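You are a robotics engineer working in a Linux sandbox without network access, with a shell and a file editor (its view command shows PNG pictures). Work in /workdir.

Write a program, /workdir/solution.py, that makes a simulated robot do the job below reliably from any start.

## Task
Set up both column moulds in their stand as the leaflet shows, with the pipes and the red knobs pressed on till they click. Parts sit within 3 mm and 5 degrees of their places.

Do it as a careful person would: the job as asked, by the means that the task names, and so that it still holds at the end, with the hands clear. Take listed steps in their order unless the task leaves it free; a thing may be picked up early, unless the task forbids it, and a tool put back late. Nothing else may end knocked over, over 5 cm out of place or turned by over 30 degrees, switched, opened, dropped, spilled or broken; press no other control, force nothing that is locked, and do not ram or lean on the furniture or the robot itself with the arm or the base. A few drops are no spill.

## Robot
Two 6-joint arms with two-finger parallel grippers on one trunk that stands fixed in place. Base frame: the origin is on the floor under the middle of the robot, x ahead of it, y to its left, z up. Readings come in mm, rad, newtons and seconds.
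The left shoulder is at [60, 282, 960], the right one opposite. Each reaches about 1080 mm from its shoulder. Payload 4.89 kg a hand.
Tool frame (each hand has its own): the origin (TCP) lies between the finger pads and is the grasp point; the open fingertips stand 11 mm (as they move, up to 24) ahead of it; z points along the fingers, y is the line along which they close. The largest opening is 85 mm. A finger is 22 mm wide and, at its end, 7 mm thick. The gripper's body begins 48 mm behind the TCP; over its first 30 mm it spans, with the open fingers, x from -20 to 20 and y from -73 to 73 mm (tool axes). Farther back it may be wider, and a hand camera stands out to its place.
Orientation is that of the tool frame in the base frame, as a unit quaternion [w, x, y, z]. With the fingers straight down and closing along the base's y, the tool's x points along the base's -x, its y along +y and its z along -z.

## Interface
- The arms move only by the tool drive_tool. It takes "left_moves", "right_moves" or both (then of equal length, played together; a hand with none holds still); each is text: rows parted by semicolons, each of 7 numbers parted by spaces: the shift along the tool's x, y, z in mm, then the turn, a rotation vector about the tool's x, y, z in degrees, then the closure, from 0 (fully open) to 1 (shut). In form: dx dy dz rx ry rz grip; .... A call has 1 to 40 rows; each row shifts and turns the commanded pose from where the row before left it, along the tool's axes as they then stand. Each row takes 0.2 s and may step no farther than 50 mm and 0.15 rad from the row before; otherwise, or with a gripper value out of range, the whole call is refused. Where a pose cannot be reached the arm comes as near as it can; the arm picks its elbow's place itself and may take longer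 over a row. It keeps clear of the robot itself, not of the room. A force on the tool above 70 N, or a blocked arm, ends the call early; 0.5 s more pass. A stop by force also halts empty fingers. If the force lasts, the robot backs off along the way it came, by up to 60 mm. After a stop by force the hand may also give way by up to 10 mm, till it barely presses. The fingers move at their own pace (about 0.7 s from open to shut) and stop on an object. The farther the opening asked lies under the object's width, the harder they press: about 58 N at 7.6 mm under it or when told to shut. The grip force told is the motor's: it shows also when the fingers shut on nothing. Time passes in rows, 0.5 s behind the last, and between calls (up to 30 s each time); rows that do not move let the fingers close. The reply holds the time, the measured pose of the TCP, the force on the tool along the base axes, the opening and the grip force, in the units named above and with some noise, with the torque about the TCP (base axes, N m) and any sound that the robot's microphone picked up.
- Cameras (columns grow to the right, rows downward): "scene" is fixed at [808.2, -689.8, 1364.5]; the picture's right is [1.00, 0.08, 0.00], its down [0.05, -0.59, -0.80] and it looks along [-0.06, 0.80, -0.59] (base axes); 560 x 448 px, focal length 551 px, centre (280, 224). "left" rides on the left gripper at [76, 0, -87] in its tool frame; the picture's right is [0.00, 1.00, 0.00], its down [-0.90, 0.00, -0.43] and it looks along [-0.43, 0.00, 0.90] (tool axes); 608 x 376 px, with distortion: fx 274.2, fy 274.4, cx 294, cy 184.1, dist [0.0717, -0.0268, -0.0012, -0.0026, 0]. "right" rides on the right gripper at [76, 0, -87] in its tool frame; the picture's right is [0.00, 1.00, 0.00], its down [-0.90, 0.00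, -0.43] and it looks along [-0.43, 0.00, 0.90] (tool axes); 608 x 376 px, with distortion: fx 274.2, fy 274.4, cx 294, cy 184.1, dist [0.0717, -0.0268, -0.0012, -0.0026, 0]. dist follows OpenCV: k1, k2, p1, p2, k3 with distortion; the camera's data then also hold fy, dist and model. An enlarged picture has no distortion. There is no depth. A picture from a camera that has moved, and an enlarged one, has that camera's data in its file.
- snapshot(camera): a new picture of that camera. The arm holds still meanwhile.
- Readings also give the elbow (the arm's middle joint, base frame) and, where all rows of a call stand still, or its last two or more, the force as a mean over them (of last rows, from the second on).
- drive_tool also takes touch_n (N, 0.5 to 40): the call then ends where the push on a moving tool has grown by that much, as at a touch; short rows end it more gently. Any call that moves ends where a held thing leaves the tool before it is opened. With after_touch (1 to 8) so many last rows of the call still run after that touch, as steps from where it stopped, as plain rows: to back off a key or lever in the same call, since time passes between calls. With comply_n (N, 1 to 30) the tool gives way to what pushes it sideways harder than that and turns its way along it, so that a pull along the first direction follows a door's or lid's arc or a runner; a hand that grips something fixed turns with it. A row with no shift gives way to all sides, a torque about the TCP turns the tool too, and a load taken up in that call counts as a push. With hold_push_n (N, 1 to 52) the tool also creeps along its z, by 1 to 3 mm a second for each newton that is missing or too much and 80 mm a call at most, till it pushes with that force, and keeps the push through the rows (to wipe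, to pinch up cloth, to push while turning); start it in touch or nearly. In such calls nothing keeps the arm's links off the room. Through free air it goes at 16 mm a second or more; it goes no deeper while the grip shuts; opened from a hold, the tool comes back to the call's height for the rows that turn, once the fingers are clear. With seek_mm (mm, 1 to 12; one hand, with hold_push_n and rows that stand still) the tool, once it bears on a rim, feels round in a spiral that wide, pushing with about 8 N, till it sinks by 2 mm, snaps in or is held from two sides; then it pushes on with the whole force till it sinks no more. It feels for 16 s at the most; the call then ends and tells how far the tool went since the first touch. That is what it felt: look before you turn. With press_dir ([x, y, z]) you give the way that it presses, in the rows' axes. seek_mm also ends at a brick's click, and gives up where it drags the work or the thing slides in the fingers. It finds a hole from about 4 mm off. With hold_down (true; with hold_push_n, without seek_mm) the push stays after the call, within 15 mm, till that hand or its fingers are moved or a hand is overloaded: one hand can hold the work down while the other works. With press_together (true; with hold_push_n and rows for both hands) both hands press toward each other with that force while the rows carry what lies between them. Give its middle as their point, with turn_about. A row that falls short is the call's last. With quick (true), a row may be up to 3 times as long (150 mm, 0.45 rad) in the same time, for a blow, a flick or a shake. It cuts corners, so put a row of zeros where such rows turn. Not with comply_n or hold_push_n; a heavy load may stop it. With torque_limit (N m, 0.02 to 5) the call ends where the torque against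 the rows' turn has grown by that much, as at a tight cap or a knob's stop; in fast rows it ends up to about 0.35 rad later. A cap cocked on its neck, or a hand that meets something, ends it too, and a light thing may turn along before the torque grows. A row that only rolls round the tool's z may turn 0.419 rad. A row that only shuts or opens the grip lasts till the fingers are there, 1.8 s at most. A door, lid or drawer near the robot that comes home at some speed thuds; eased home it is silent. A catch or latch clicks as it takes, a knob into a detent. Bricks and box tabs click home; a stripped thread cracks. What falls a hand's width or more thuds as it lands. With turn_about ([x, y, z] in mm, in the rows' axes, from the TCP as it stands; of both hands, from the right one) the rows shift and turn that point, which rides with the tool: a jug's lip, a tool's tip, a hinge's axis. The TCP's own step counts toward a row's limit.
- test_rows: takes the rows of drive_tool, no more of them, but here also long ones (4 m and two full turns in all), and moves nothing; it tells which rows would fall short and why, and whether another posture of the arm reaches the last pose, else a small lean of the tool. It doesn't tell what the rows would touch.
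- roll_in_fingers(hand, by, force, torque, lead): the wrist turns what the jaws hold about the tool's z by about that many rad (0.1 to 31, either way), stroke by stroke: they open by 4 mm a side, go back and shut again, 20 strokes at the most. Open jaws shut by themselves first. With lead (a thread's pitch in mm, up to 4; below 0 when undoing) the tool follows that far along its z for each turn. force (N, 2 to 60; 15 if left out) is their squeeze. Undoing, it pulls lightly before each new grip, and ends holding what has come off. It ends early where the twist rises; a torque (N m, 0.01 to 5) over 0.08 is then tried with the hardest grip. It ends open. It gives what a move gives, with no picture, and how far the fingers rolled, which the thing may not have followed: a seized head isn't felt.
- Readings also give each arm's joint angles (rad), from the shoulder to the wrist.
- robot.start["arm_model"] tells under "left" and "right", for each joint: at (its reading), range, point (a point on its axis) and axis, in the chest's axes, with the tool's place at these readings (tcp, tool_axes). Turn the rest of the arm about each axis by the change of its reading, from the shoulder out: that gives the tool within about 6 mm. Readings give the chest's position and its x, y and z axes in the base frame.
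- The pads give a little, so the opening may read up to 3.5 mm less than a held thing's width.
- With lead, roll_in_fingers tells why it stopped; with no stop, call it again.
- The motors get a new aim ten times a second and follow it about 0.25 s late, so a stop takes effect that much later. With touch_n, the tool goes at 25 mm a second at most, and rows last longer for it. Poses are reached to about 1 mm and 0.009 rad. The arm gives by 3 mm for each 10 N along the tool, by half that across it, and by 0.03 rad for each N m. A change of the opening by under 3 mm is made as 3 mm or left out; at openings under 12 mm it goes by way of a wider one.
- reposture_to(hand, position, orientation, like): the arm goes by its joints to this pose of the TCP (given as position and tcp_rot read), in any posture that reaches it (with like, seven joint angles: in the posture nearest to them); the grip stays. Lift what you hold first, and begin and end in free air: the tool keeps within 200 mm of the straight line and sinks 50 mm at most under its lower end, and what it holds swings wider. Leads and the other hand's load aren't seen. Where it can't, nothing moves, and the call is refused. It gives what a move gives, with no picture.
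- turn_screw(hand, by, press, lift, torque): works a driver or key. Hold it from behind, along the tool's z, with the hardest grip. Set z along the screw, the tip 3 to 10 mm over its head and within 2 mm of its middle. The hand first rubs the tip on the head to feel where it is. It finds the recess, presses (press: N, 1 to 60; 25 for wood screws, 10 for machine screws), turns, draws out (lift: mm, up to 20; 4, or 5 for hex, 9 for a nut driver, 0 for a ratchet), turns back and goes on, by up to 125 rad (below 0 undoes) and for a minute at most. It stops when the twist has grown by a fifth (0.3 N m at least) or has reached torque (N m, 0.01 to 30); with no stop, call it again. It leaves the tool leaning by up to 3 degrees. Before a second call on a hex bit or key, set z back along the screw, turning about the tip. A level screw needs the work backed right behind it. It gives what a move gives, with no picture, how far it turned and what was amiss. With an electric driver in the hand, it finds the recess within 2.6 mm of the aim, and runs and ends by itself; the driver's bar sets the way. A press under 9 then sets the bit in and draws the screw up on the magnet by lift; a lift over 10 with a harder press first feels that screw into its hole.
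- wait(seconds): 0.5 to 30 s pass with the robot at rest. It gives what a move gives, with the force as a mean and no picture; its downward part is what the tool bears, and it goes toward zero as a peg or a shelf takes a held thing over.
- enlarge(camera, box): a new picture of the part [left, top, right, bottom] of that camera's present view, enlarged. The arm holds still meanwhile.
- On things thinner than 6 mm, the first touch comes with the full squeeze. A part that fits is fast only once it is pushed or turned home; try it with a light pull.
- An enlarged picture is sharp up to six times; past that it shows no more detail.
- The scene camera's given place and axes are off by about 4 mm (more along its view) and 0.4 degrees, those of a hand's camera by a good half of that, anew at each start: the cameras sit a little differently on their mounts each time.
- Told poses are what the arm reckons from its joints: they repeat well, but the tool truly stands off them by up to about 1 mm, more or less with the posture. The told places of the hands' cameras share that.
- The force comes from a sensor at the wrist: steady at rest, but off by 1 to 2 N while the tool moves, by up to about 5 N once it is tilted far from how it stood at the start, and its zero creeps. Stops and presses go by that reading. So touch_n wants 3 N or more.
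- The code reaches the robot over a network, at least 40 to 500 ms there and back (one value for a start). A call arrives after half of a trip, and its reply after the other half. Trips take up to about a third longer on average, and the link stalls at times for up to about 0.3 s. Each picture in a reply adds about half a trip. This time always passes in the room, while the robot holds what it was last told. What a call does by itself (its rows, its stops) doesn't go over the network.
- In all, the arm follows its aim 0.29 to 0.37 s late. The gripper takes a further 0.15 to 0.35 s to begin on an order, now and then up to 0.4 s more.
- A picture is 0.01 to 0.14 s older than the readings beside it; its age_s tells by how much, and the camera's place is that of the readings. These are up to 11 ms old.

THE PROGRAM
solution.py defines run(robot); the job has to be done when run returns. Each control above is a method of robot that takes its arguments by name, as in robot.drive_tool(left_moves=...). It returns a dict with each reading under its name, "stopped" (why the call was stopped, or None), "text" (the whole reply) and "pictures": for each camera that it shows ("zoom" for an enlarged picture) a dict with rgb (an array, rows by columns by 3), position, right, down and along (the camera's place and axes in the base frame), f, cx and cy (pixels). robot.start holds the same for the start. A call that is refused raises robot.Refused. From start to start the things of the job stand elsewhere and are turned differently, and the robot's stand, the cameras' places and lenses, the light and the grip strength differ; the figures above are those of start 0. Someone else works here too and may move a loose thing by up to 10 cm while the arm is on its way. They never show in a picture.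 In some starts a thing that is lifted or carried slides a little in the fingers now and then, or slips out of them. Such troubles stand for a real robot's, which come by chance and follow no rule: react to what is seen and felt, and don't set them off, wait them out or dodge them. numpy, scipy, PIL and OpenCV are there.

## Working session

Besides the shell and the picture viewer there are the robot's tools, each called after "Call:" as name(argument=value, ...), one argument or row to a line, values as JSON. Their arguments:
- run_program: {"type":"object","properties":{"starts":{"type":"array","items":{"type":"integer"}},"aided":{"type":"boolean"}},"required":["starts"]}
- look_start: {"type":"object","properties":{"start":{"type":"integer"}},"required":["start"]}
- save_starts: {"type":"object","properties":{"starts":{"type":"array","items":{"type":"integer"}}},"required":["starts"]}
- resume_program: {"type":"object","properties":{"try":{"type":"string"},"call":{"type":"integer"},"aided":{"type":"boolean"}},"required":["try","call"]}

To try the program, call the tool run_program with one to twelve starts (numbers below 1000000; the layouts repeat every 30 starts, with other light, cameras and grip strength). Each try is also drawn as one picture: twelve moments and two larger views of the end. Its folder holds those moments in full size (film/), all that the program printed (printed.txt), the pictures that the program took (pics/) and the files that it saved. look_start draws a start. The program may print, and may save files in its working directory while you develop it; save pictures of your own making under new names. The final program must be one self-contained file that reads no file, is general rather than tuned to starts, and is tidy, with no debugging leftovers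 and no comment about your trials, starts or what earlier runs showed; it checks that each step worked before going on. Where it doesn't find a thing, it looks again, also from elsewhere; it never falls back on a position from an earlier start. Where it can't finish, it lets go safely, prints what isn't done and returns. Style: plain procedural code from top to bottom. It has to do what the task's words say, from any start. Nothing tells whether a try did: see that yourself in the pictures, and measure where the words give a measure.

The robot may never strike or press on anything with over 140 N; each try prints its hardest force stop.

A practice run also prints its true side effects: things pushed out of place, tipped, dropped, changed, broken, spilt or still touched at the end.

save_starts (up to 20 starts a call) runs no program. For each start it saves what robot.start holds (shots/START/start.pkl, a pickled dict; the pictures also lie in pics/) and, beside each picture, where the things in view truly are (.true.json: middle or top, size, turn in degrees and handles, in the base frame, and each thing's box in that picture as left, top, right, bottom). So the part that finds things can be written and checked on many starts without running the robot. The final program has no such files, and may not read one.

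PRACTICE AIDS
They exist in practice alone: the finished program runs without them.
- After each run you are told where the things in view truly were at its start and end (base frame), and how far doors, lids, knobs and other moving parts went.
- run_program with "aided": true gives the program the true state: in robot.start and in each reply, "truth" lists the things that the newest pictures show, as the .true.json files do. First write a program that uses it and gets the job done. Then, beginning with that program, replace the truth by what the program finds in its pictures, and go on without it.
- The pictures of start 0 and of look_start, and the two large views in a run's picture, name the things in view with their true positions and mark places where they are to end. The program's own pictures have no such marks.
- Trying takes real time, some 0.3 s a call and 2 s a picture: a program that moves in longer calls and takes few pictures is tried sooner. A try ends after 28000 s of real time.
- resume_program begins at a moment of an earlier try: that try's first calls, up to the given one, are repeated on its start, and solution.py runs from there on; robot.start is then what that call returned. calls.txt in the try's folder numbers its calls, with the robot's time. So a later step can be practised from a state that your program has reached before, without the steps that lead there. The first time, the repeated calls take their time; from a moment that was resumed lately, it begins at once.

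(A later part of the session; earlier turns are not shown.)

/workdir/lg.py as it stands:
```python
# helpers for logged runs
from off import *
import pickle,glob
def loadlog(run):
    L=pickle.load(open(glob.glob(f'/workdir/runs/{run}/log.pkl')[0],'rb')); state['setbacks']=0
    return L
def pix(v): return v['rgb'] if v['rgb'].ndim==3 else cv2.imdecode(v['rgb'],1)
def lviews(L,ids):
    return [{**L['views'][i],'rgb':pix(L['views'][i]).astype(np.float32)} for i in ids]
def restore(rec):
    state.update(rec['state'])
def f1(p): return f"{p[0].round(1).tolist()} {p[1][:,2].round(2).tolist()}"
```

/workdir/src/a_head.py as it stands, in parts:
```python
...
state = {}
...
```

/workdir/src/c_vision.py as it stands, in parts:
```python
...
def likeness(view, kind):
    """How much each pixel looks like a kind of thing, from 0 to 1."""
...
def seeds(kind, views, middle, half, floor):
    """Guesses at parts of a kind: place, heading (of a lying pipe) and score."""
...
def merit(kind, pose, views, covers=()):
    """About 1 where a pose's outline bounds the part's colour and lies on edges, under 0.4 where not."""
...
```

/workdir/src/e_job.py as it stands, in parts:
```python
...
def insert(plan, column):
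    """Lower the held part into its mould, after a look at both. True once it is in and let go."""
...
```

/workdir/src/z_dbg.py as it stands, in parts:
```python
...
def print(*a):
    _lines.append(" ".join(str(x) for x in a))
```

Call:
run_program(
  starts=[35,33,31,36,38,40,41,42],
  aided=true,
)

```text
start 35: the program ran to its end; ended at 772 s after 496 calls; force stops 0; side effects: none; picture: runs/021_start35/film.png
truly, at the start (base frame, mm): column stand middle [453.0, -20.0, 750.0], turned 172.0 degrees; end cup middle [330.0, 322.0, 761.0], turned -92.0 degrees; pull rod middle [472.0, -183.0, 826.0], turned -101.0 degrees; guide lid middle [400.0, -232.0, 758.0], turned 84.0 degrees; end cup middle [308.0, 234.0, 761.0], turned 0.0 degrees; pull rod middle [459.0, -326.0, 826.0], turned -107.0 degrees; guide lid middle [369.0, -324.0, 758.0], turned 148.0 degrees; column pipe middle [411.0, 297.0, 774.0], turned -54.0 degrees; pull knob middle [321.0, -201.0, 760.0], turned -158.0 degrees; column pipe middle [416.0, 209.0, 774.0], turned 134.0 degrees; pull knob middle [293.0, -276.0, 760.0], turned 73.0 degrees; column mould leaflet middle [723.0, 19.0, 873.0], turned -89.0 degrees; face cloth middle [561.0, -557.0, 760.0], its own corners [[581.0, -483.0, 745.0], [505.0, -546.0, 743.0], [539.0, -700.0, 743.0], [658.0, -496.0, 745.0]], 35% lying open; rod board middle [392.0, -252.0, 744.0], turned -107.0 degrees; pipe board middle [380.0, 268.0, 744.0], turned -92.0 degrees
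truly, at the end (base frame, mm): column stand middle [453.0, -20.0, 750.0], turned 172.0 degrees; end cup middle [505.0, -27.0, 760.0], turned -101.0 degrees; pull rod middle [403.0, -13.0, 829.0], turned -97.0 degrees; guide lid middle [403.0, -13.0, 864.0], turned 93.0 degrees; end cup middle [402.0, -13.0, 760.0], turned 11.0 degrees; pull rod middle [506.0, -27.0, 829.0], turned -86.0 degrees; guide lid middle [506.0, -27.0, 864.0], turned 166.0 degrees; column pipe middle [505.0, -27.0, 807.0], turned 105.0 degrees; pull knob middle [403.0, -13.0, 906.0], turned -151.0 degrees; column pipe middle [402.0, -13.0, 807.0], turned 70.0 degrees; pull knob middle [506.0, -27.0, 906.0], turned 66.0 degrees; face cloth middle [561.0, -557.0, 760.0], its own corners [[581.0, -483.0, 745.0], [505.0, -546.0, 743.0], [539.0, -700.0, 743.0], [658.0, -496.0, 745.0]], 35% lying open
cpu 84s rss 339 Both moulds are set up. | insert! lose!

start 33: the program ran to its end; ended at 1562 s after 861 calls; force stops 0; side effects: none; picture: runs/021_start33/film.png
truly, at the start (base frame, mm): column stand middle [509.0, 31.0, 750.0], turned 7.0 degrees; end cup middle [383.0, 397.0, 761.0], turned -82.0 degrees; pull rod middle [525.0, -131.0, 826.0], turned -168.0 degrees; guide lid middle [349.0, -89.0, 755.0], turned 174.0 degrees; end cup middle [372.0, 251.0, 761.0], turned 12.0 degrees; pull rod middle [533.0, -257.0, 826.0], turned -92.0 degrees; guide lid middle [436.0, -222.0, 758.0], turned 12.0 degrees; column pipe middle [510.0, 436.0, 774.0], turned -7.0 degrees; pull knob middle [414.0, -123.0, 760.0], turned -133.0 degrees; column pipe middle [470.0, 332.0, 774.0], turned -97.0 degrees; pull knob middle [360.0, -251.0, 760.0], turned 88.0 degrees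; rod board middle [450.0, -202.0, 744.0], turned -92.0 degrees; pipe board middle [441.0, 353.0, 744.0], turned -82.0 degrees; face cloth middle [611.0, -507.0, 760.0], its own corners [[630.0, -434.0, 745.0], [555.0, -496.0, 743.0], [589.0, -651.0, 743.0], [707.0, -446.0, 745.0]], 35% lying open; column mould leaflet middle [758.0, -25.0, 873.0], turned -94.0 degrees
truly, at the end (base frame, mm): column stand middle [509.0, 31.0, 750.0], turned 7.0 degrees; end cup middle [458.0, 26.0, 760.0], turned -104.0 degrees; pull rod middle [458.0, 27.0, 829.0], turned -62.0 degrees; guide lid middle [458.0, 26.0, 864.0], turned 114.0 degrees; end cup middle [562.0, 38.0, 760.0], turned 11.0 degrees; guide lid middle [562.0, 38.0, 864.0], turned 16.0 degrees; column pipe middle [562.0, 38.0, 807.0], turned 161.0 degrees; pull knob middle [634.0, -216.0, 752.0], turned -21.0 degrees; column pipe middle [458.0, 26.0, 807.0], turned 161.0 degrees; pull knob middle [563.0, 38.0, 906.0], turned 72.0 degrees; face cloth middle [611.0, -507.0, 760.0], its own corners [[630.0, -434.0, 745.0], [555.0, -496.0, 743.0], [589.0, -651.0, 743.0], [707.0, -446.0, 745.0]], 35% lying open; pipe board middle [441.0, 353.0, 744.0], turned -82.0 degrees
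cpu 292s rss 342 Not done: knob of mould 1 | carry! insert! is_seated! lose! put_down!

start 31: the program ran to its end; ended at 1577 s after 783 calls; force stops 0; side effects: none; picture: runs/021_start31/film.png
truly, at the start (base frame, mm): column stand middle [493.0, 41.0, 750.0], turned -3.0 degrees; end cup middle [384.0, 407.0, 761.0], turned -98.0 degrees; pull rod middle [429.0, -259.0, 826.0], turned 44.0 degrees; guide lid middle [317.0, -84.0, 749.0], turned -10.0 degrees; end cup middle [443.0, 257.0, 761.0], turned 73.0 degrees; pull rod middle [528.0, -228.0, 826.0], turned -77.0 degrees; guide lid middle [439.0, -181.0, 758.0], turned 17.0 degrees; column pipe middle [505.0, 410.0, 774.0], turned 170.0 degrees; pull knob middle [547.0, -168.0, 760.0], turned 78.0 degrees; column pipe middle [672.0, 211.0, 765.0], turned 172.0 degrees; pull knob middle [360.0, -268.0, 760.0], turned 103.0 degrees; face cloth middle [611.0, -507.0, 760.0], its own corners [[631.0, -433.0, 745.0], [555.0, -496.0, 743.0], [589.0, -650.0, 743.0], [708.0, -446.0, 745.0]], 35% lying open; rod board middle [434.0, -197.0, 744.0], turned -77.0 degrees; pipe board middle [428.0, 349.0, 744.0], turned -98.0 degrees; column mould leaflet middle [758.0, -27.0, 873.0], turned -97.0 degrees
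truly, at the end (base frame, mm): column stand middle [493.0, 41.0, 750.0], turned -3.0 degrees; end cup middle [545.0, 38.0, 760.0], turned -125.0 degrees; pull rod middle [442.0, 44.0, 829.0], turned -113.0 degrees; guide lid middle [442.0, 44.0, 864.0], turned 41.0 degrees; end cup middle [441.0, 44.0, 760.0], turned 66.0 degrees; pull rod middle [546.0, 39.0, 829.0], turned -66.0 degrees; guide lid middle [546.0, 39.0, 864.0], turned 15.0 degrees; column pipe middle [545.0, 38.0, 807.0], turned 139.0 degrees; pull knob middle [643.0, -86.0, 752.0], turned 5.0 degrees; column pipe middle [441.0, 44.0, 807.0], turned 134.0 degrees; pull knob middle [546.0, 39.0, 906.0], turned 109.0 degrees; face cloth middle [611.0, -507.0, 760.0], its own corners [[631.0, -433.0, 745.0], [555.0, -496.0, 743.0], [589.0, -650.0, 743.0], [708.0, -446.0, 745.0]], 35% lying open; pipe board middle [428.0, 349.0, 744.0], turned -98.0 degrees
cpu 332s rss 355 Not done: knob of mould 2 | carry! insert! lose! put_down!

start 36: the program ran to its end; ended at 936 s after 612 calls; force stops 0; side effects: none; picture: runs/021_start36/film.png
truly, at the start (base frame, mm): column stand middle [488.0, 125.0, 750.0], turned 172.0 degrees; end cup middle [351.0, 496.0, 761.0], turned -80.0 degrees; pull rod middle [522.0, -18.0, 826.0], turned -177.0 degrees; guide lid middle [496.0, -98.0, 758.0], turned 172.0 degrees; end cup middle [345.0, 348.0, 761.0], turned -61.0 degrees; pull rod middle [511.0, -167.0, 826.0], turned -95.0 degrees; guide lid middle [346.0, -40.0, 758.0], turned 163.0 degrees; column pipe middle [492.0, 522.0, 774.0], turned -169.0 degrees; pull knob middle [426.0, -13.0, 760.0], turned -68.0 degrees; column pipe middle [428.0, 509.0, 774.0], turned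 30.0 degrees; pull knob middle [338.0, -153.0, 760.0], turned 85.0 degrees; rod board middle [430.0, -108.0, 744.0], turned -95.0 degrees; column mould leaflet middle [740.0, 91.0, 873.0], turned -95.0 degrees; face cloth middle [611.0, -407.0, 760.0], its own corners [[630.0, -334.0, 745.0], [555.0, -396.0, 743.0], [589.0, -551.0, 743.0], [707.0, -346.0, 745.0]], 35% lying open; pipe board middle [411.0, 454.0, 744.0], turned -80.0 degrees
truly, at the end (base frame, mm): column stand middle [488.0, 125.0, 750.0], turned 172.0 degrees; end cup middle [540.0, 118.0, 760.0], turned -103.0 degrees; pull rod middle [438.0, 132.0, 829.0], turned 179.0 degrees; guide lid middle [541.0, 118.0, 864.0], turned 150.0 degrees; end cup middle [437.0, 132.0, 760.0], turned -62.0 degrees; pull rod middle [541.0, 118.0, 829.0], turned -94.0 degrees; guide lid middle [438.0, 132.0, 864.0], turned -145.0 degrees; column pipe middle [540.0, 118.0, 807.0], turned 162.0 degrees; pull knob middle [438.0, 132.0, 906.0], turned -75.0 degrees; column pipe middle [437.0, 132.0, 807.0], turned 138.0 degrees; pull knob middle [541.0, 118.0, 906.0], turned 82.0 degrees; pipe board middle [411.0, 454.0, 744.0], turned -80.0 degrees; face cloth middle [611.0, -407.0, 760.0], its own corners [[630.0, -334.0, 745.0], [555.0, -396.0, 743.0], [589.0, -551.0, 743.0], [707.0, -346.0, 745.0]], 35% lying open
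cpu 135s rss 339 Both moulds are set up. | carry! insert! lose! put_down!

start 38: the program ran to its end; ended at 972 s after 586 calls; force stops 0; side effects: none; picture: runs/021_start38/film.png
truly, at the start (base frame, mm): column stand middle [423.0, 42.0, 750.0], turned -133.0 degrees; end cup middle [346.0, 328.0, 761.0], turned -90.0 degrees; pull rod middle [503.0, -191.0, 826.0], turned 27.0 degrees; guide lid middle [391.0, -178.0, 758.0], turned -92.0 degrees; end cup middle [323.0, 218.0, 761.0], turned 167.0 degrees; pull rod middle [478.0, -285.0, 826.0], turned -92.0 degrees; guide lid middle [388.0, -301.0, 758.0], turned 117.0 degrees; column pipe middle [444.0, 329.0, 774.0], turned 33.0 degrees; pull knob middle [318.0, -184.0, 760.0], turned -166.0 degrees; column pipe middle [476.0, 236.0, 774.0], turned -63.0 degrees; pull knob middle [305.0, -279.0, 760.0], turned 88.0 degrees; column mould leaflet middle [692.0, 75.0, 873.0], turned -80.0 degrees; face cloth middle [561.0, -557.0, 760.0], its own corners [[580.0, -484.0, 745.0], [505.0, -546.0, 743.0], [539.0, -701.0, 743.0], [657.0, -496.0, 745.0]], 35% lying open; rod board middle [395.0, -230.0, 744.0], turned -92.0 degrees; pipe board middle [398.0, 277.0, 744.0], turned -89.0 degrees
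truly, at the end (base frame, mm): column stand middle [423.0, 42.0, 750.0], turned -133.0 degrees; end cup middle [458.0, 81.0, 760.0], turned -96.0 degrees; pull rod middle [389.0, 5.0, 829.0], turned 40.0 degrees; guide lid middle [389.0, 4.0, 864.0], turned -71.0 degrees; end cup middle [388.0, 4.0, 760.0], turned 170.0 degrees; guide lid middle [458.0, 81.0, 864.0], turned 115.0 degrees; column pipe middle [388.0, 4.0, 807.0], turned 70.0 degrees; pull knob middle [389.0, 5.0, 906.0], turned -163.0 degrees; column pipe middle [458.0, 81.0, 807.0], turned 138.0 degrees; pull knob middle [458.0, 82.0, 906.0], turned 103.0 degrees; face cloth middle [561.0, -557.0, 760.0], its own corners [[580.0, -484.0, 745.0], [505.0, -546.0, 743.0], [539.0, -701.0, 743.0], [657.0, -496.0, 745.0]], 35% lying open
cpu 105s rss 345 Both moulds are set up. | carry! insert! is_seated! lose! pick!

start 40: the program ran to its end; ended at 1287 s after 635 calls; force stops 0; side effects: none; picture: runs/021_start40/film.png
truly, at the start (base frame, mm): column stand middle [401.0, 135.0, 750.0], turned -159.0 degrees; end cup middle [330.0, 421.0, 761.0], turned -77.0 degrees; pull rod middle [420.0, -93.0, 826.0], turned 132.0 degrees; guide lid middle [337.0, -44.0, 758.0], turned 40.0 degrees; end cup middle [335.0, 320.0, 761.0], turned 2.0 degrees; pull rod middle [476.0, -200.0, 826.0], turned -92.0 degrees; guide lid middle [359.0, -168.0, 758.0], turned 85.0 degrees; column pipe middle [440.0, 468.0, 774.0], turned -127.0 degrees; pull knob middle [281.0, -152.0, 760.0], turned -113.0 degrees; column pipe middle [531.0, 327.0, 771.0], turned -58.0 degrees; pull knob middle [303.0, -193.0, 760.0], turned 88.0 degrees; column mould leaflet middle [711.0, 201.0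, 873.0], turned -78.0 degrees; rod board middle [393.0, -144.0, 744.0], turned -92.0 degrees; face cloth middle [561.0, -457.0, 760.0], its own corners [[580.0, -384.0, 745.0], [505.0, -446.0, 743.0], [539.0, -601.0, 743.0], [657.0, -396.0, 745.0]], 35% lying open; pipe board middle [392.0, 382.0, 744.0], turned -77.0 degrees
truly, at the end (base frame, mm): column stand middle [401.0, 135.0, 750.0], turned -159.0 degrees; end cup middle [353.0, 117.0, 760.0], turned -77.0 degrees; pull rod middle [452.0, 153.0, 829.0], turned 130.0 degrees; guide lid middle [452.0, 153.0, 864.0], turned 33.0 degrees; end cup middle [451.0, 153.0, 760.0], turned 8.0 degrees; pull rod middle [353.0, 118.0, 829.0], turned 75.0 degrees; guide lid middle [353.0, 118.0, 864.0], turned 130.0 degrees; column pipe middle [353.0, 117.0, 807.0], turned 101.0 degrees; pull knob middle [353.0, 118.0, 906.0], turned -96.0 degrees; column pipe middle [451.0, 153.0, 807.0], turned 23.0 degrees; pull knob middle [452.0, 153.0, 906.0], turned 92.0 degrees; face cloth middle [561.0, -457.0, 760.0], its own corners [[580.0, -384.0, 745.0], [505.0, -446.0, 743.0], [539.0, -601.0, 743.0], [657.0, -396.0, 745.0]], 35% lying open; pipe board middle [392.0, 382.0, 744.0], turned -77.0 degrees
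cpu 138s rss 346 Both moulds are set up. | carry! insert! is_seated! lose! put_down!

start 41: the program ran to its end; ended at 1132 s after 829 calls; force stops 0; side effects: none; picture: runs/021_start41/film.png
truly, at the start (base frame, mm): column stand middle [473.0, 26.0, 750.0], turned -11.0 degrees; end cup middle [354.0, 431.0, 761.0], turned -96.0 degrees; pull rod middle [502.0, -175.0, 826.0], turned 158.0 degrees; guide lid middle [377.0, -139.0, 758.0], turned -87.0 degrees; end cup middle [286.0, 286.0, 760.0], turned 161.0 degrees; pull rod middle [472.0, -238.0, 826.0], turned -87.0 degrees; guide lid middle [293.0, -174.0, 758.0], turned -42.0 degrees; column pipe middle [544.0, 289.0, 765.0], turned 19.0 degrees; pull knob middle [277.0, -53.0, 751.0], turned 4.0 degrees; column pipe middle [417.0, 346.0, 774.0], turned -106.0 degrees; pull knob middle [299.0, -247.0, 760.0], turned 93.0 degrees; column mould leaflet middle [723.0, 61.0, 873.0], turned -87.0 degrees; face cloth middle [561.0, -507.0, 760.0], its own corners [[580.0, -434.0, 745.0], [505.0, -496.0, 743.0], [539.0, -651.0, 743.0], [657.0, -446.0, 745.0]], 35% lying open; rod board middle [384.0, -190.0, 744.0], turned -87.0 degrees
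truly, at the end (base frame, mm): column stand middle [473.0, 26.0, 750.0], turned -11.0 degrees; end cup middle [423.0, 36.0, 760.0], turned -75.0 degrees; pull rod middle [424.0, 37.0, 829.0], turned -179.0 degrees; end cup middle [525.0, 15.0, 760.0], turned 138.0 degrees; pull rod middle [526.0, 15.0, 829.0], turned -83.0 degrees; guide lid middle [293.0, -174.0, 758.0], turned -42.0 degrees; column pipe middle [423.0, 36.0, 807.0], turned 8.0 degrees; pull knob middle [277.0, -53.0, 751.0], turned 4.0 degrees; column pipe middle [525.0, 15.0, 807.0], turned 162.0 degrees; pull knob middle [299.0, -247.0, 760.0], turned 93.0 degrees; face cloth middle [561.0, -507.0, 760.0], its own corners [[580.0, -434.0, 745.0], [505.0, -496.0, 743.0], [539.0, -651.0, 743.0], [657.0, -446.0, 745.0]], 35% lying open; pipe board middle [401.0, 374.0, 744.0], turned -96.0 degrees
cpu 211s rss 352 Not done: lid of mould 2, knob of mould 1, knob of mould 2 | carry! insert! is_seated! lose! search_table!

start 42: the program ran to its end; ended at 1125 s after 649 calls; force stops 1, the hardest at 70 N; side effects: none; picture: runs/021_start42/film.png
truly, at the start (base frame, mm): column stand middle [405.0, 9.0, 750.0], turned -179.0 degrees; end cup middle [300.0, 382.0, 761.0], turned -88.0 degrees; pull rod middle [503.0, -135.0, 826.0], turned -46.0 degrees; guide lid middle [405.0, -137.0, 758.0], turned -50.0 degrees; end cup middle [287.0, 245.0, 761.0], turned -78.0 degrees; pull rod middle [478.0, -234.0, 826.0], turned -91.0 degrees; guide lid middle [372.0, -259.0, 758.0], turned 68.0 degrees; column pipe middle [395.0, 386.0, 774.0], turned -76.0 degrees; pull knob middle [312.0, -96.0, 760.0], turned -98.0 degrees; column pipe middle [442.0, 250.0, 774.0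], turned -99.0 degrees; pull knob middle [305.0, -231.0, 760.0], turned 89.0 degrees; column mould leaflet middle [718.0, -14.0, 873.0], turned -103.0 degrees; face cloth middle [561.0, -507.0, 760.0], its own corners [[580.0, -434.0, 745.0], [505.0, -496.0, 743.0], [539.0, -651.0, 743.0], [657.0, -446.0, 745.0]], 35% lying open; pipe board middle [354.0, 331.0, 744.0], turned -88.0 degrees
truly, at the end (base frame, mm): column stand middle [405.0, 9.0, 750.0], turned -179.0 degrees; end cup middle [457.0, 10.0, 760.0], turned 167.0 degrees; pull rod middle [353.0, 7.0, 829.0], turned -146.0 degrees; guide lid middle [353.0, 7.0, 864.0], turned -53.0 degrees; end cup middle [353.0, 8.0, 760.0], turned -81.0 degrees; pull rod middle [456.0, 11.0, 829.0], turned -85.0 degrees; guide lid middle [456.0, 11.0, 864.0], turned 71.0 degrees; column pipe middle [457.0, 10.0, 807.0], turned -120.0 degrees; pull knob middle [353.0, 7.0, 906.0], turned -105.0 degrees; column pipe middle [353.0, 8.0, 807.0], turned 117.0 degrees; pull knob middle [456.0, 11.0, 906.0], turned 87.0 degrees; face cloth middle [561.0, -507.0, 760.0], its own corners [[580.0, -434.0, 745.0], [505.0, -496.0, 743.0], [539.0, -651.0, 743.0], [657.0, -446.0, 745.0]], 35% lying open; pipe board middle [354.0, 331.0, 744.0], turned -88.0 degrees
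cpu 129s rss 351 Both moulds are set up. | STOP carry! insert! is_seated! lose! put_down!
```

```bash
cd /workdir; tail -150 runs/021_start33/trace.txt | cut -c1-220 | sed 's/ \[[0-9]*s\]$//' | tail -120
```

```text
      #98 is_seated knob [v179,v181] at [555.5,38.1,896.2] d[-3.2,-0.2,2.2] a3.7 sup 0.56 merit 0.59
1027   is_seated(right,knob,1) -> True
      drive right {'touch_n': 5} at [560.0,39.0,949.0] off [-0.5,0.5,18.9] F[-0.1, -0.4, 1.3] op 2.5 stopped in row 10 (right hand): the force on the tool change
1039     touch([560.5,38.5,915.9]) -> right
       1046.5 heard: snap
      drive right {} at [560.7,38.5,975.3] off [-0.4,-0.9,-15.6] F[0.0, -0.9, 0.9] op 2.5 stopped in row 3 (right hand): the held thing left the tool;
1049    press(right,knob,1,[15,24,32,39,45,51]) -> None
      #99 track_stand stand [v182,v184] at [507.7,31.7,758.9] d[0.6,0.0,0.0] a0.0 sup 0.86 merit 0.00
      #100 is_seated knob [v183,v185] at [561.1,38.5,896.6] d[1.6,0.8,2.6] a0.5 sup 0.90 merit 0.85
1059    is_seated(right,knob,1) -> True
1059   secure(knob,1) -> None
1059  recover(1) -> None
1059 fit_one(knob,1) -> None
1067  survey(knob,[412.9,-123.0,761.2]) -> [<[413.1,-122.6,750.1] z[-0.0,0.0,1.0]>]
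1067  choose(knob,62.00,0.00) -> plan(right knob c2.6 w42.0 g<[413.0,-122.6,778.9] z[0.0,-0.0,-1.0]> held<[-0.0,0.0,28.8] z[0.0,0.0,-1.0]> put<[456.0,25.7,922.8] z[0.0,-0.0,-1.0]>)
      #101 pick knob [v190] at [412.8,-122.7,749.9] d[-0.3,-0.1,-0.2] a0.0 sup 0.91 merit 0.93
1092  pick() -> True
      INJECT 8
      drive right {} at [456.2,25.8,985.2] off [0.2,0.1,0.4] F[-0.3, -0.9, 0.9] op 14.3 stopped in row 0 (test hand): the held thing left the tool (
1098   carry() -> False
1098  insert() -> False
1102   lose() -> <[455.6,25.4,739.7] z[0.0,0.0,1.0]>
      #102 track_stand stand [v191,v193] at [508.0,31.7,758.9] d[0.3,0.0,-0.0] a0.0 sup 0.87 merit 0.00
      #103 is_seated knob [v192,v194] at [454.0,25.4,891.7] d[-2.4,-0.4,-2.2] a0.2 sup 0.29 merit 0.13
      #104 track_stand stand [v195,v197] at [507.8,32.0,758.9] d[-0.2,0.3,0.0] a0.0 sup 0.85 merit 0.00
      #105 is_seated knob [v196,v198] at [456.8,26.1,891.2] d[0.5,-0.0,-2.7] a0.9 sup 0.27 merit 0.11
      #106 track_stand stand [v199,v201] at [508.3,31.7,758.9] d[0.5,-0.3,0.0] a0.0 sup 0.90 merit 0.00
      #107 is_seated knob [v200,v202] at [456.6,25.8,890.2] d[-0.3,0.5,-3.7] a2.0 sup 0.28 merit 0.11
1128   is_seated(right,knob,0) -> False
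1128  recover(0) -> None
1128 fit_one(knob,0) -> None
1147  survey(knob,[455.6,25.4,750.7]) -> []
1182   survey(knob,[631.9,-215.7,753.7]) -> [<[636.4,-205.6,750.7] z[-0.3,-0.94,0.14]>]
1182  search_table(knob) -> True
1182 fit_one(knob,0) -> None
1191  survey(knob,[633.0,-216.0,752.3]) -> [<[636.3,-205.6,750.9] z[-0.3,-0.94,0.14]>]
1191  choose(knob,62.00,0.00) -> None
1191  choose(knob,40.00,0.00) -> None
1191  choose(knob,40.00,0.00) -> None
1191  choose(knob,40.00,0.00) -> None
1191  choose(knob,62.00,5.00) -> None
1191  choose(knob,40.00,5.00) -> None
1191  choose(knob,40.00,5.00) -> None
1191  choose(knob,40.00,5.00) -> None
1238   survey(knob,[633.0,-216.1,751.7]) -> [<[636.3,-205.5,750.5] z[-0.3,-0.94,0.14]>]
1238  search_table(knob) -> True
1238 fit_one(knob,0) -> None
1247  survey(knob,[633.0,-215.9,752.0]) -> [<[636.3,-205.5,750.6] z[-0.3,-0.94,0.14]>]
1247  choose(knob,62.00,0.00) -> None
1247  choose(knob,40.00,0.00) -> None
1247  choose(knob,40.00,0.00) -> None
1247  choose(knob,40.00,0.00) -> None
1247  choose(knob,62.00,5.00) -> None
1247  choose(knob,40.00,5.00) -> None
1247  choose(knob,40.00,5.00) -> None
1247  choose(knob,40.00,5.00) -> None
1290   survey(knob,[633.6,-215.6,753.7]) -> [<[636.2,-205.4,750.6] z[-0.3,-0.94,0.14]>]
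1290  search_table(knob) -> True
1290 fit_one(knob,0) -> None
1298  survey(knob,[632.9,-215.7,752.2]) -> [<[636.1,-205.7,750.2] z[-0.31,-0.93,0.19]>]
1298  choose(knob,62.00,0.00) -> None
1298  choose(knob,40.00,0.00) -> None
1298  choose(knob,40.00,0.00) -> None
1298  choose(knob,40.00,0.00) -> None
1298  choose(knob,62.00,5.00) -> None
1298  choose(knob,40.00,5.00) -> None
1298  choose(knob,40.00,5.00) -> None
1298  choose(knob,40.00,5.00) -> None
1339   survey(knob,[634.4,-216.2,753.1]) -> [<[636.4,-205.6,750.9] z[-0.3,-0.94,0.14]>]
1339  search_table(knob) -> True
1339 fit_one(knob,0) -> None
1348  survey(knob,[633.1,-216.0,752.5]) -> [<[636.4,-205.5,750.1] z[-0.3,-0.94,0.14]>]
1348  choose(knob,62.00,0.00) -> None
1348  choose(knob,40.00,0.00) -> None
1348  choose(knob,40.00,0.00) -> None
1348  choose(knob,40.00,0.00) -> None
1348  choose(knob,62.00,5.00) -> None
1348  choose(knob,40.00,5.00) -> None
1348  choose(knob,40.00,5.00) -> None
1348  choose(knob,40.00,5.00) -> None
1392   survey(knob,[633.0,-216.2,752.9]) -> [<[636.2,-205.6,750.9] z[-0.3,-0.94,0.14]>]
1392  search_table(knob) -> True
1392 fit_one(knob,0) -> None
1401  survey(knob,[632.9,-215.9,752.5]) -> [<[636.4,-205.4,750.3] z[-0.3,-0.94,0.14]>]
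1401  choose(knob,62.00,0.00) -> None
1401  choose(knob,40.00,0.00) -> None
1401  choose(knob,40.00,0.00) -> None
1401  choose(knob,40.00,0.00) -> None
1401  choose(knob,62.00,5.00) -> None
1401  choose(knob,40.00,5.00) -> None
1401  choose(knob,40.00,5.00) -> None
1401  choose(knob,40.00,5.00) -> None
1444   survey(knob,[633.7,-215.7,752.8]) -> [<[636.5,-205.5,750.4] z[-0.29,-0.94,0.14]>]
1444  search_table(knob) -> True
1444 fit_one(knob,0) -> None
1454  survey(knob,[633.2,-215.9,752.0]) -> [<[636.2,-205.8,750.3] z[-0.31,-0.93,0.19]>]
1454  choose(knob,62.00,0.00) -> None
1454  choose(knob,40.00,0.00) -> None
1454  choose(knob,40.00,0.00) -> None
1454  choose(knob,40.00,0.00) -> None
1454  choose(knob,62.00,5.00) -> None
1454  choose(knob,40.00,5.00) -> None
1454  choose(knob,40.00,5.00) -> None
1454  choose(knob,40.00,5.00) -> None
1502   survey(knob,[632.9,-216.0,751.9]) -> [<[636.1,-205.5,751.0] z[-0.3,-0.94,0.14]>]
1502  search_table(knob) -> True
1502 fit_one(knob,0) -> None
1511  survey(knob,[632.8,-215.9,752.6]) -> [<[636.1,-205.6,751.1] z[-0.3,-0.94,0.15]>]
1511  choose(knob,62.00,0.00) -> None
1511  choose(knob,40.00,0.00) -> None
1511  choose(knob,40.00,0.00) -> None
1511  choose(knob,40.00,0.00) -> None
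1511  choose(knob,62.00,5.00) -> None
1511  choose(knob,40.00,5.00) -> None
1511  choose(knob,40.00,5.00) -> None
1511  choose(knob,40.00,5.00) -> None
1555   survey(knob,[633.8,-215.8,752.2]) -> [<[636.3,-205.4,750.6] z[-0.31,-0.94,0.14]>]
1555  search_table(knob) -> True
1555 fit_one(knob,0) -> None
Not done: knob of mould 1
```

```bash
cd /workdir; grep -v "choose.*None" runs/021_start31/trace.txt | tail -32 | cut -c1-200; echo; grep -v "choose.*None" runs/021_start41/trace.txt | tail -42 | cut -c1-200; echo; grep -B14 -A12 STOP runs/021_start42/trace.txt | cut -c1-220
```

```text
1147   survey(knob,[641.6,-85.4,756.1]) -> [<[642.6,-76.5,750.8] z[0.02,-0.99,0.17]>] [3s]
1147  search_table(knob) -> True [13s]
1147 fit_one(knob,1) -> None [29s]
1159  survey(knob,[642.8,-87.3,752.6]) -> [<[642.8,-76.5,750.8] z[0.0,-0.99,0.16]>] [4s]
1207   survey(knob,[642.5,-86.0,752.8]) -> [<[642.7,-76.5,751.2] z[0.01,-0.99,0.17]>] [4s]
1207  search_table(knob) -> True [15s]
1207 fit_one(knob,1) -> None [25s]
1219  survey(knob,[642.8,-87.3,753.0]) -> [<[642.7,-76.5,751.2] z[0.01,-0.99,0.16]>] [4s]
1267   survey(knob,[642.6,-86.2,753.6]) -> [<[642.6,-76.6,751.4] z[-0.0,-0.99,0.16]>] [4s]
1267  search_table(knob) -> True [15s]
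1267 fit_one(knob,1) -> None [26s]
1280  survey(knob,[642.6,-87.5,753.2]) -> [<[642.5,-76.4,751.1] z[0.02,-0.99,0.16]>] [4s]
1325   survey(knob,[642.6,-86.2,754.2]) -> [<[642.7,-76.4,750.9] z[0.01,-0.99,0.16]>] [4s]
1325  search_table(knob) -> True [12s]
1325 fit_one(knob,1) -> None [24s]
1338  survey(knob,[642.8,-87.2,752.6]) -> [<[642.7,-76.6,751.3] z[0.0,-0.99,0.16]>] [4s]
1387   survey(knob,[642.0,-85.4,754.7]) -> [<[642.5,-76.7,750.9] z[0.01,-0.98,0.22]>] [4s]
1387  search_table(knob) -> True [16s]
1387 fit_one(knob,1) -> None [27s]
1399  survey(knob,[642.6,-87.5,753.3]) -> [<[642.7,-76.4,751.0] z[0.01,-0.99,0.16]>] [4s]
1445   survey(knob,[642.3,-85.6,753.8]) -> [<[642.7,-76.5,750.9] z[-0.0,-0.99,0.16]>] [4s]
1445  search_table(knob) -> True [14s]
1445 fit_one(knob,1) -> None [25s]
1458  survey(knob,[642.7,-87.4,752.7]) -> [<[642.7,-76.6,750.9] z[-0.0,-0.98,0.21]>] [4s]
1507   survey(knob,[642.0,-85.6,754.2]) -> [<[642.5,-76.5,750.9] z[0.02,-0.99,0.16]>] [4s]
1507  search_table(knob) -> True [16s]
1507 fit_one(knob,1) -> None [27s]
1520  survey(knob,[642.7,-87.4,752.7]) -> [<[642.7,-76.5,751.4] z[0.01,-0.99,0.16]>] [4s]
1566   survey(knob,[643.3,-86.9,752.9]) -> [<[642.7,-76.6,750.5] z[0.0,-0.99,0.16]>] [4s]
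1566  search_table(knob) -> True [13s]
1566 fit_one(knob,1) -> None [25s]
Not done: knob of mould 2

650  secure(rod,1) -> None [0s]
650 fit_one(rod,1) -> None [8s]
656  survey(lid,[377.2,-139.4,758.5]) -> [<[377.0,-138.0,750.0] z[-0.0,-0.0,1.0]>,<[293.5,-173.4,749.4] z[-0.0,0.0,1.0]>] [8s]
656  choose(lid,150.00,0.00) -> plan(right lid c2.3 w74.0 g<[377.0,-138.1,776.0] z[0.0,0.0,-1.0]> held<[0.0,0.0,26.1] z[-0.0,0.0,-1.0]> put<[524.1,16.0,880.4] z[-0.0,-0.0,-1.0]>) [0s]
      #70 pick lid [v152] at [376.9,-138.5,749.8] d[-0.1,-0.4,-0.2] a0.0 sup 0.87 merit 1.13
677  pick() -> True [0s]
      INJECT 17
681   carry() -> True [0s]
      #71 measure_held lid [v155] at [524.1,16.4,1002.5] d[0.1,-0.1,-0.5] a0.3 sup 0.88 merit 1.16
      #72 measure_held lid [v155] at [524.1,16.4,1002.5] d[0.1,-0.1,7.5] a0.4 sup 0.88 merit 1.17
681   measure_held() -> True [0s]
      #73 track_stand stand [v153,v154] at [473.1,26.1,759.4] d[-0.0,-0.3,0.0] a0.0 sup 0.75 merit 0.00
      #74 track_part pipe [v154] at [524.6,15.6,752.0] d[-0.1,0.5,0.1] a0.2 sup 0.74 merit 0.89
      #75 track_part rod [v154] at [525.5,15.2,751.1] d[-0.1,0.1,0.1] a0.2 sup 0.84 merit 0.00
      drive right {'touch_n': 6} at [525.6,15.7,1021.2] off [-0.1,0.5,75.1] F[-1.0, 0.1, 0.3] op 46.8 stopped in row 0 (test hand): the held thing left the tool (
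686  insert() -> False [0s]
690   lose() -> <[525.9,15.6,739.8] z[0.0,0.0,1.0]> [0s]
      #76 track_stand stand [v156,v158] at [473.2,26.6,759.3] d[0.0,0.5,-0.0] a0.0 sup 0.83 merit 0.00
      #77 is_seated lid [v157,v159] at [525.2,15.7,855.8] d[1.1,-0.5,1.5] a0.2 sup 0.90 merit 1.13
      #78 track_part rod [v157,v159] at [525.4,15.7,751.3] d[-0.1,0.1,0.2] a0.1 sup 0.91 merit 0.00
695   is_seated(right,lid,0) -> True [1s]
      #79 track_stand stand [v160,v162] at [473.1,26.5,759.2] d[-0.1,-0.1,-0.1] a0.0 sup 0.82 merit 0.00
      #80 is_seated lid [v161,v163] at [525.2,15.6,855.8] d[1.2,-0.4,1.6] a0.3 sup 0.89 merit 1.09
      #81 track_part rod [v161,v163] at [525.3,16.0,751.3] d[-0.0,0.2,0.1] a0.1 sup 0.91 merit 0.00
700    is_seated(right,lid,0) -> True [1s]
700   secure(lid,0) -> None [1s]
700  recover(0) -> None [1s]
700 fit_one(lid,0) -> None [10s]
706  survey(lid,[293.5,-173.4,758.4]) -> [] [4s]
740   survey(lid,[293.8,-173.5,759.1]) -> [] [3s]
758   survey(lid,[293.9,-173.5,757.6]) -> [] [3s]
897  search_table(lid) -> False [38s]
897 fit_one(lid,1) -> None [43s]
906  survey(lid,[293.5,-173.4,758.4]) -> [] [4s]
940   survey(lid,[293.8,-173.2,758.5]) -> [<[293.9,-173.4,750.4] z[0.0,-0.0,1.0]>] [4s]
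940  search_table(lid) -> True [11s]
940 fit_one(lid,1) -> None [15s]
948  survey(lid,[293.9,-173.4,759.4]) -> [] [4s]
991   survey(lid,[293.6,-173.6,757.4]) -> [] [3s]
1128  search_table(lid) -> False [31s]
1128 fit_one(lid,1) -> None [36s]
Not done: lid of mould 2, knob of mould 1, knob of mould 2

387   carry() -> True [0s]
      #24 measure_held pipe [v77] at [352.9,8.4,812.9] d[0.4,0.4,0.0] a0.5 sup 0.83 merit 0.69
      #25 measure_held pipe [v77] at [352.8,8.6,805.1] d[0.4,0.3,0.3] a0.3 sup 0.74 merit 0.60
      #26 measure_held pipe [v77] at [352.8,8.5,796.4] d[0.3,0.3,-0.5] a0.4 sup 0.71 merit 0.60
      #27 measure_held pipe [v77] at [352.8,8.1,789.2] d[0.3,0.3,0.3] a0.7 sup 0.47 merit 0.45
      #28 measure_held pipe [v77] at [352.7,8.4,781.5] d[0.3,0.3,0.6] a0.5 sup 0.47 merit 0.45
      #29 measure_held pipe [v77] at [352.8,8.0,770.6] d[0.2,0.2,-2.3] a0.7 sup 0.45 merit 0.44
387   measure_held() -> True [0s]
      #30 track_stand stand [v75,v76] at [404.7,9.2,759.4] d[0.1,0.4,-0.2] a0.0 sup 0.83 merit 0.00
      #31 track_part cup [v76] at [352.3,8.8,748.4] d[-0.0,0.1,-0.1] a0.3 sup 0.83 merit 1.04
      drive left {'touch_n': 4} at [350.7,13.1,839.1] off [0.1,-0.4,5.7] F[0.9, 0.4, -0.1] op 48.8 stopped in row 19 (left hand): the force on the tool changed
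402  insert() -> True [0s]
      drive left {'touch_n': 5} at [352.2,9.1,885.4] off [-0.2,0.3,11.5] F[0.2, 0.3, 0.8] op 41.1 stopped in row 15 (left hand): the force on the tool changed
413    touch([352.4,8.8,861.4]) -> left [0s]
      STOP 422.8 stopped in row 7 (left hand): the force on the tool passed its limit at 70 N (the readings are from after the stop); the commanded pose is now the mea
       422.8 heard: snap
425   press(left,pipe,0,[15,24,32,39,45,51]) -> None [0s]
      #32 track_stand stand [v78,v80] at [404.9,9.0,759.5] d[0.2,-0.2,0.1] a0.0 sup 0.81 merit 0.00
      #33 is_seated pipe [v79,v81] at [352.8,8.0,752.5] d[-0.0,-0.6,1.1] a0.1 sup 0.73 merit 0.97
433   is_seated(left,pipe,0) -> True [0s]
433  secure(pipe,0) -> None [0s]
433 fit_one(pipe,0) -> None [3s]
446  survey(rod,[483.0,-237.9,816.8]) -> [<[504.1,-133.7,748.3] z[-0.0,-0.0,1.0]>,<[478.2,-232.6,747.5] z[-0.0,-0.0,1.0]>] [2s]
446  choose(rod,160.00,0.00) -> plan(right rod c2.6 w24.0 g<[478.0,-232.7,899.6] z[0.0,0.0,-1.0]> held<[0.0,0.0,152.1] z[0.0,0.0,-1.0]> put<[456.9,9.6,903.6] z[0.0,0.0,-1.0]>) [0s]
      #34 pick rod [v86] at [478.4,-232.7,747.6] d[0.3,0.0,0.1] a0.2 sup 0.76 merit 1.00
463  pick() -> True [0s]
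      INJECT 28
```

View /workdir/runs/021_start41/film.png

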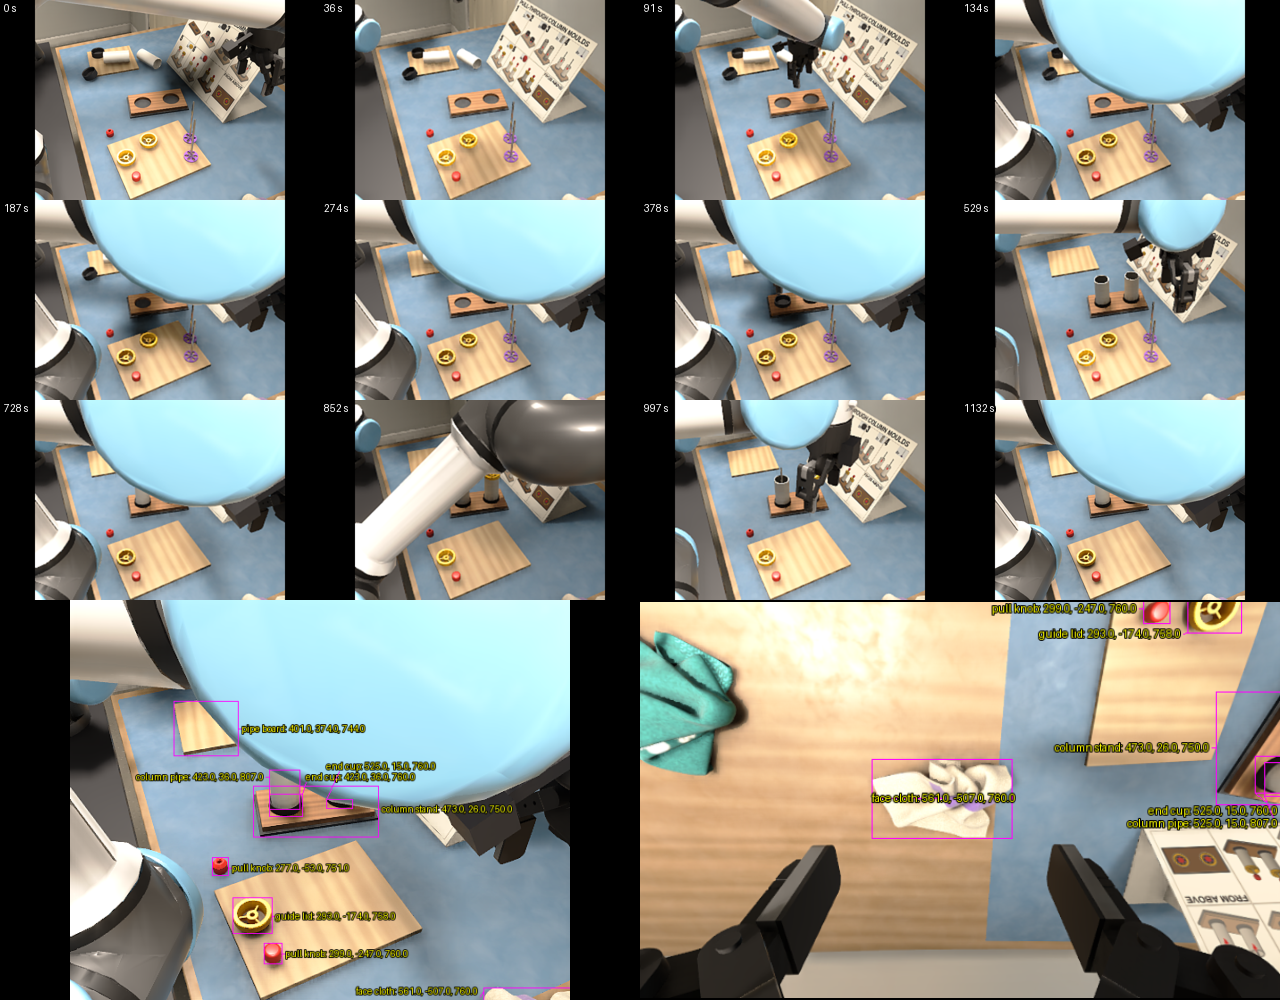

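```bash
cd /workdir; cat vw.py; python3 - <<'E'
import sys; sys.path.insert(0,'/workdir')
from lg import *
L=loadlog('021_start41')
for i,r in enumerate(L['finds']):
    if r['kind']=='lid' and r['half']==220: print(i,r['views'],r['middle'].round(),len(r['out']),r['floors'])
E
```

```text
# vw.py RUN ids... : montage of logged views
import sys,pickle,numpy as np
from PIL import Image,ImageDraw
from lg import pix
L=pickle.load(open(f'/workdir/runs/{sys.argv[1]}/log.pkl','rb')); sc=float(sys.argv[2]); ids=list(map(int,sys.argv[3:]))
ims=[Image.fromarray(pix(L['views'][i])).resize((int(608*sc),int(376*sc)),Image.LANCZOS) for i in ids]
cols=min(len(ims),int(1300/(608*sc))); M=Image.new('RGB',(cols*ims[0].width,-(-len(ims)//cols)*ims[0].height))
for k,(i,im) in enumerate(zip(ids,ims)):
    ImageDraw.Draw(im).text((3,3),str(i),fill=(255,0,0)); M.paste(im,((k%cols)*im.width,(k//cols)*im.height))
M.save('/workdir/tmp/a.png')
7 [26, 27, 28, 29] [546. 287. 765.] 0 None
11 [30, 31, 32, 33] [419. 344. 773.] 0 None
16 [34, 35, 36, 37] [356. 429. 758.] 0 None
21 [51, 52, 53, 54] [287. 284. 756.] 0 None
26 [63, 64, 65, 66] [505.  62. 752.] 0 None
31 [67, 68, 69, 70] [494. 123. 753.] 0 None
36 [84, 85, 86, 87] [422.  36. 752.] 1 None
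41 [88, 89, 90, 91] [449.  70. 773.] 0 None
45 [100, 101, 102, 103] [417. 345. 774.] 0 None
49 [112, 113, 114, 115] [545. 289. 765.] 0 None
52 [124, 125, 126, 127] [ 472. -242.  826.] 0 None
55 [136, 137, 138, 139] [ 502. -174.  827.] 0 None
57 [148, 149, 150, 151] [ 377. -139.  758.] 2 [np.float64(744.348), np.float64(765.3408048723343), np.float64(859.3408048723343)]
59 [164, 165, 166, 167] [ 293. -173.  758.] 0 [np.float64(744.348)]
63 [172, 173, 174, 175] [ 294. -173.  759.] 0 [np.float64(744.348)]
66 [178, 179, 180, 181] [ 294. -174.  758.] 0 [np.float64(744.348)]
84 [214, 215, 216, 217] [ 293. -173.  758.] 0 [np.float64(744.348)]
88 [222, 223, 224, 225] [ 294. -173.  758.] 1 [np.float64(744.348)]
90 [226, 227, 228, 229] [ 294. -173.  759.] 0 [np.float64(744.348)]
95 [236, 237, 238, 239] [ 294. -174.  757.] 0 [np.float64(744.348)]
```

```bash
cd /workdir; python3 vw.py 021_start41 0.7 164 165 166 167 149 151; python3 - <<'E'
import sys; sys.path.insert(0,'/workdir')
from lg import *
L=loadlog('021_start41')
r=L['finds'][59]; restore(r); views=lviews(L,r['views']); print(state['cast'])
print(seeds('lid',views,r['middle'],220,744.3))
pose=(np.array([293.5,-173.4,749.4]),np.eye(3))
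for v in views: print(merit('lid',pose,[v]))
Image.fromarray(np.hstack([(likeness(v,'lid')*255).astype(np.uint8) for v in views[:2]])).save('tmp/b.png')
E
```

```text
{'left': 0.10420972108840942, 'right': 0.09822303056716919}
[(array([ 429.47117166, -119.35224115,  753.3       ]), None, np.float64(0.32951119542121887)), (array([ 337.47117166, -263.35224115,  753.3       ]), None, np.float64(0.2473105639219284)), (array([443.47117166, -99.35224115, 753.3       ]), None, np.float64(0.24172081053256989)), (array([ 337.47117166, -221.35224115,  753.3       ]), None, np.float64(0.19252637028694153))]
0.3453873936093569
0.6009304373346294
0.6584258916317047
0.5486613509212944
```

View /workdir/tmp/a.png

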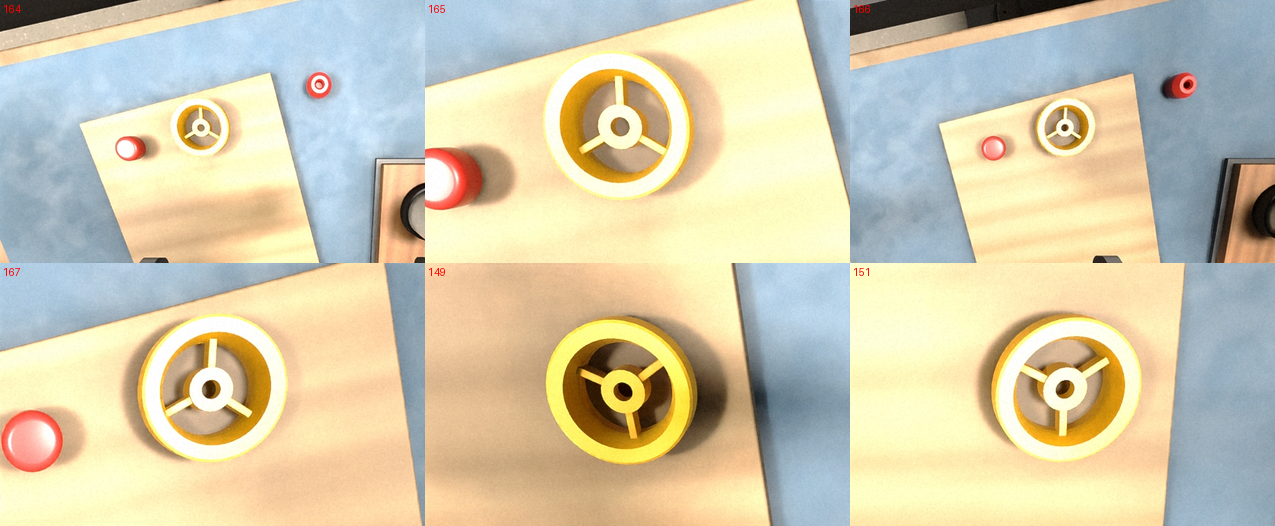

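View /workdir/tmp/b.png

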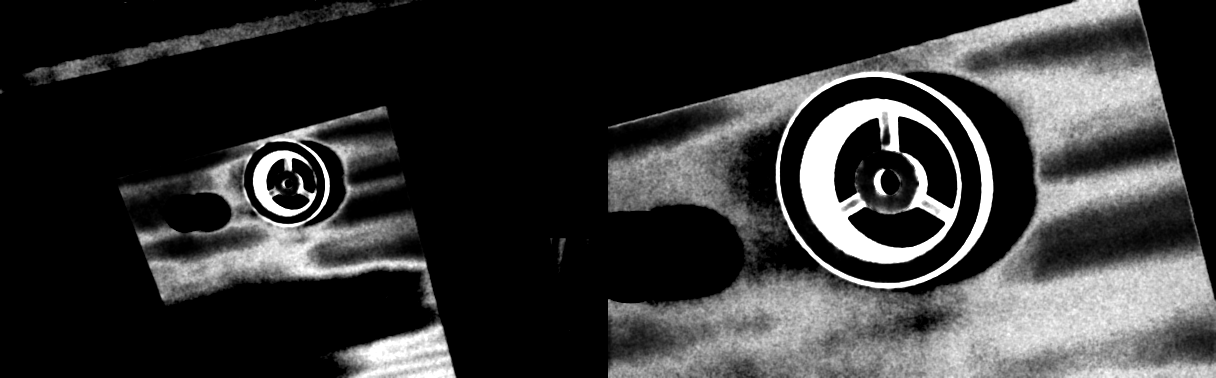

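```bash
cd /workdir; cat t17.py; cat t15.py | head -40; ls -la runs/021_start41/log.pkl; du -sh runs
```

```text
# re-run find_parts on logged surveys and compare with truth: t17.py KINDS RUNS
from lg import *
import sys
NAME=dict(cup='end cup',pipe='column pipe',rod='pull rod',lid='guide lid',knob='pull knob')
for run in sys.argv[2].split(','):
    L=loadlog(run); n=0; out=[]
    for k,r in enumerate(L['finds']):
        kind=r['kind']
        if r['half']!=220 or not r['floors'] or kind not in sys.argv[1] or n>11: continue
        tr=[t for i in r['views'] for t in (L['views'][i]['truth'] or []) if t['name']==NAME[kind]]
        restore(r); fit_=[middle_of(kind,p) for o,p in fitted_parts() if o==kind]
        tr=[t for t in tr if np.linalg.norm((t['centre']-r['middle'])[:2])<60 and all(np.linalg.norm(t['centre']-f)>10 for f in fit_)]
        if not tr: continue
        t=min(tr,key=lambda t:np.linalg.norm(t['centre']-r['middle'])); n+=1
        found=find_parts(kind,lviews(L,r['views']),r['middle'],r['half'],r['floors'])
        p=min(found,key=lambda p:np.linalg.norm(middle_of(kind,p)-t['centre']),default=None)
        if p is None: out.append(f'#{k} {kind} MISS {t["centre"]} {t["tilt"]}'); continue
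        tilt=angle(p[1][:,2],UP); e=np.linalg.norm(middle_of(kind,p)-t['centre']); de=abs(tilt-t['tilt']) if kind!='pipe' else min(abs(tilt-t['tilt']),abs(180-tilt-t['tilt']))
        if e>(5 if kind!='rod' or t['tilt']<10 else 9) or de>8: out.append(f'#{k} {kind} err {e:.0f} tilt {tilt:.0f} true {t["tilt"]}')
    print(run,n,'; '.join(out))
# logged survey finds vs truth (no re-run), and the turned-over margin for cups/lids
from lg import *
import sys
NAME=dict(cup='end cup',pipe='column pipe',rod='pull rod',lid='guide lid',knob='pull knob')
for run in sys.argv[1].split(','):
    L=loadlog(run); n=0; marg=[]
    for k,r in enumerate(L['finds']):
        if r['half']!=220 or not r['floors']: continue
        kind=r['kind']; tr=[t for t in (L['views'][r['views'][-1]]['truth'] or []) if t['name']==NAME[kind]]
        for p in r['out']:
            m=middle_of(kind,p); n+=1
            if np.linalg.norm(m-r['middle'])>40: continue
            t=min(tr,key=lambda t:np.linalg.norm(m-t['centre']),default=None)
            tilt=angle(p[1][:,2],UP)
            if t is None: print(run,k,kind,'no truth',f1(p)); continue
            e=np.linalg.norm(m-t['centre']); de=abs(tilt-t['tilt']) if kind!='pipe' else min(abs(tilt-t['tilt']),abs(180-tilt-t['tilt']))
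            if e>5 or de>8: print(run,k,kind,f'err {e:.0f} tilt {tilt:.0f} true {t["tilt"]}',t['centre'])
            if kind in('cup','lid'):
                restore(r); vs=lviews(L,r['views'])[1::2]; marg.append(f"{kind[0]}{t['tilt']}:{merit(kind,p,vs)-turned_over(kind,p,vs)[0]:.2f}")
    for r in L['fits']:
        if r['who']=='is_seated' and r['kind'] in('cup','lid') and r['out'][1]>.4:
            restore(r); vs=lviews(L,r['views']); p=r['out'][0]; kind=r['kind']; marg.append(f"{kind[0].upper()}:{merit(kind,p,vs,r['covers'])-turned_over(kind,p,vs,r['covers'])[0]:.2f}")
    print(run[4:],' '.join(marg))
-rw-r--r-- 1 agent agent 99174544 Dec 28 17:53 runs/021_start41/log.pkl
7.5G	runs
```

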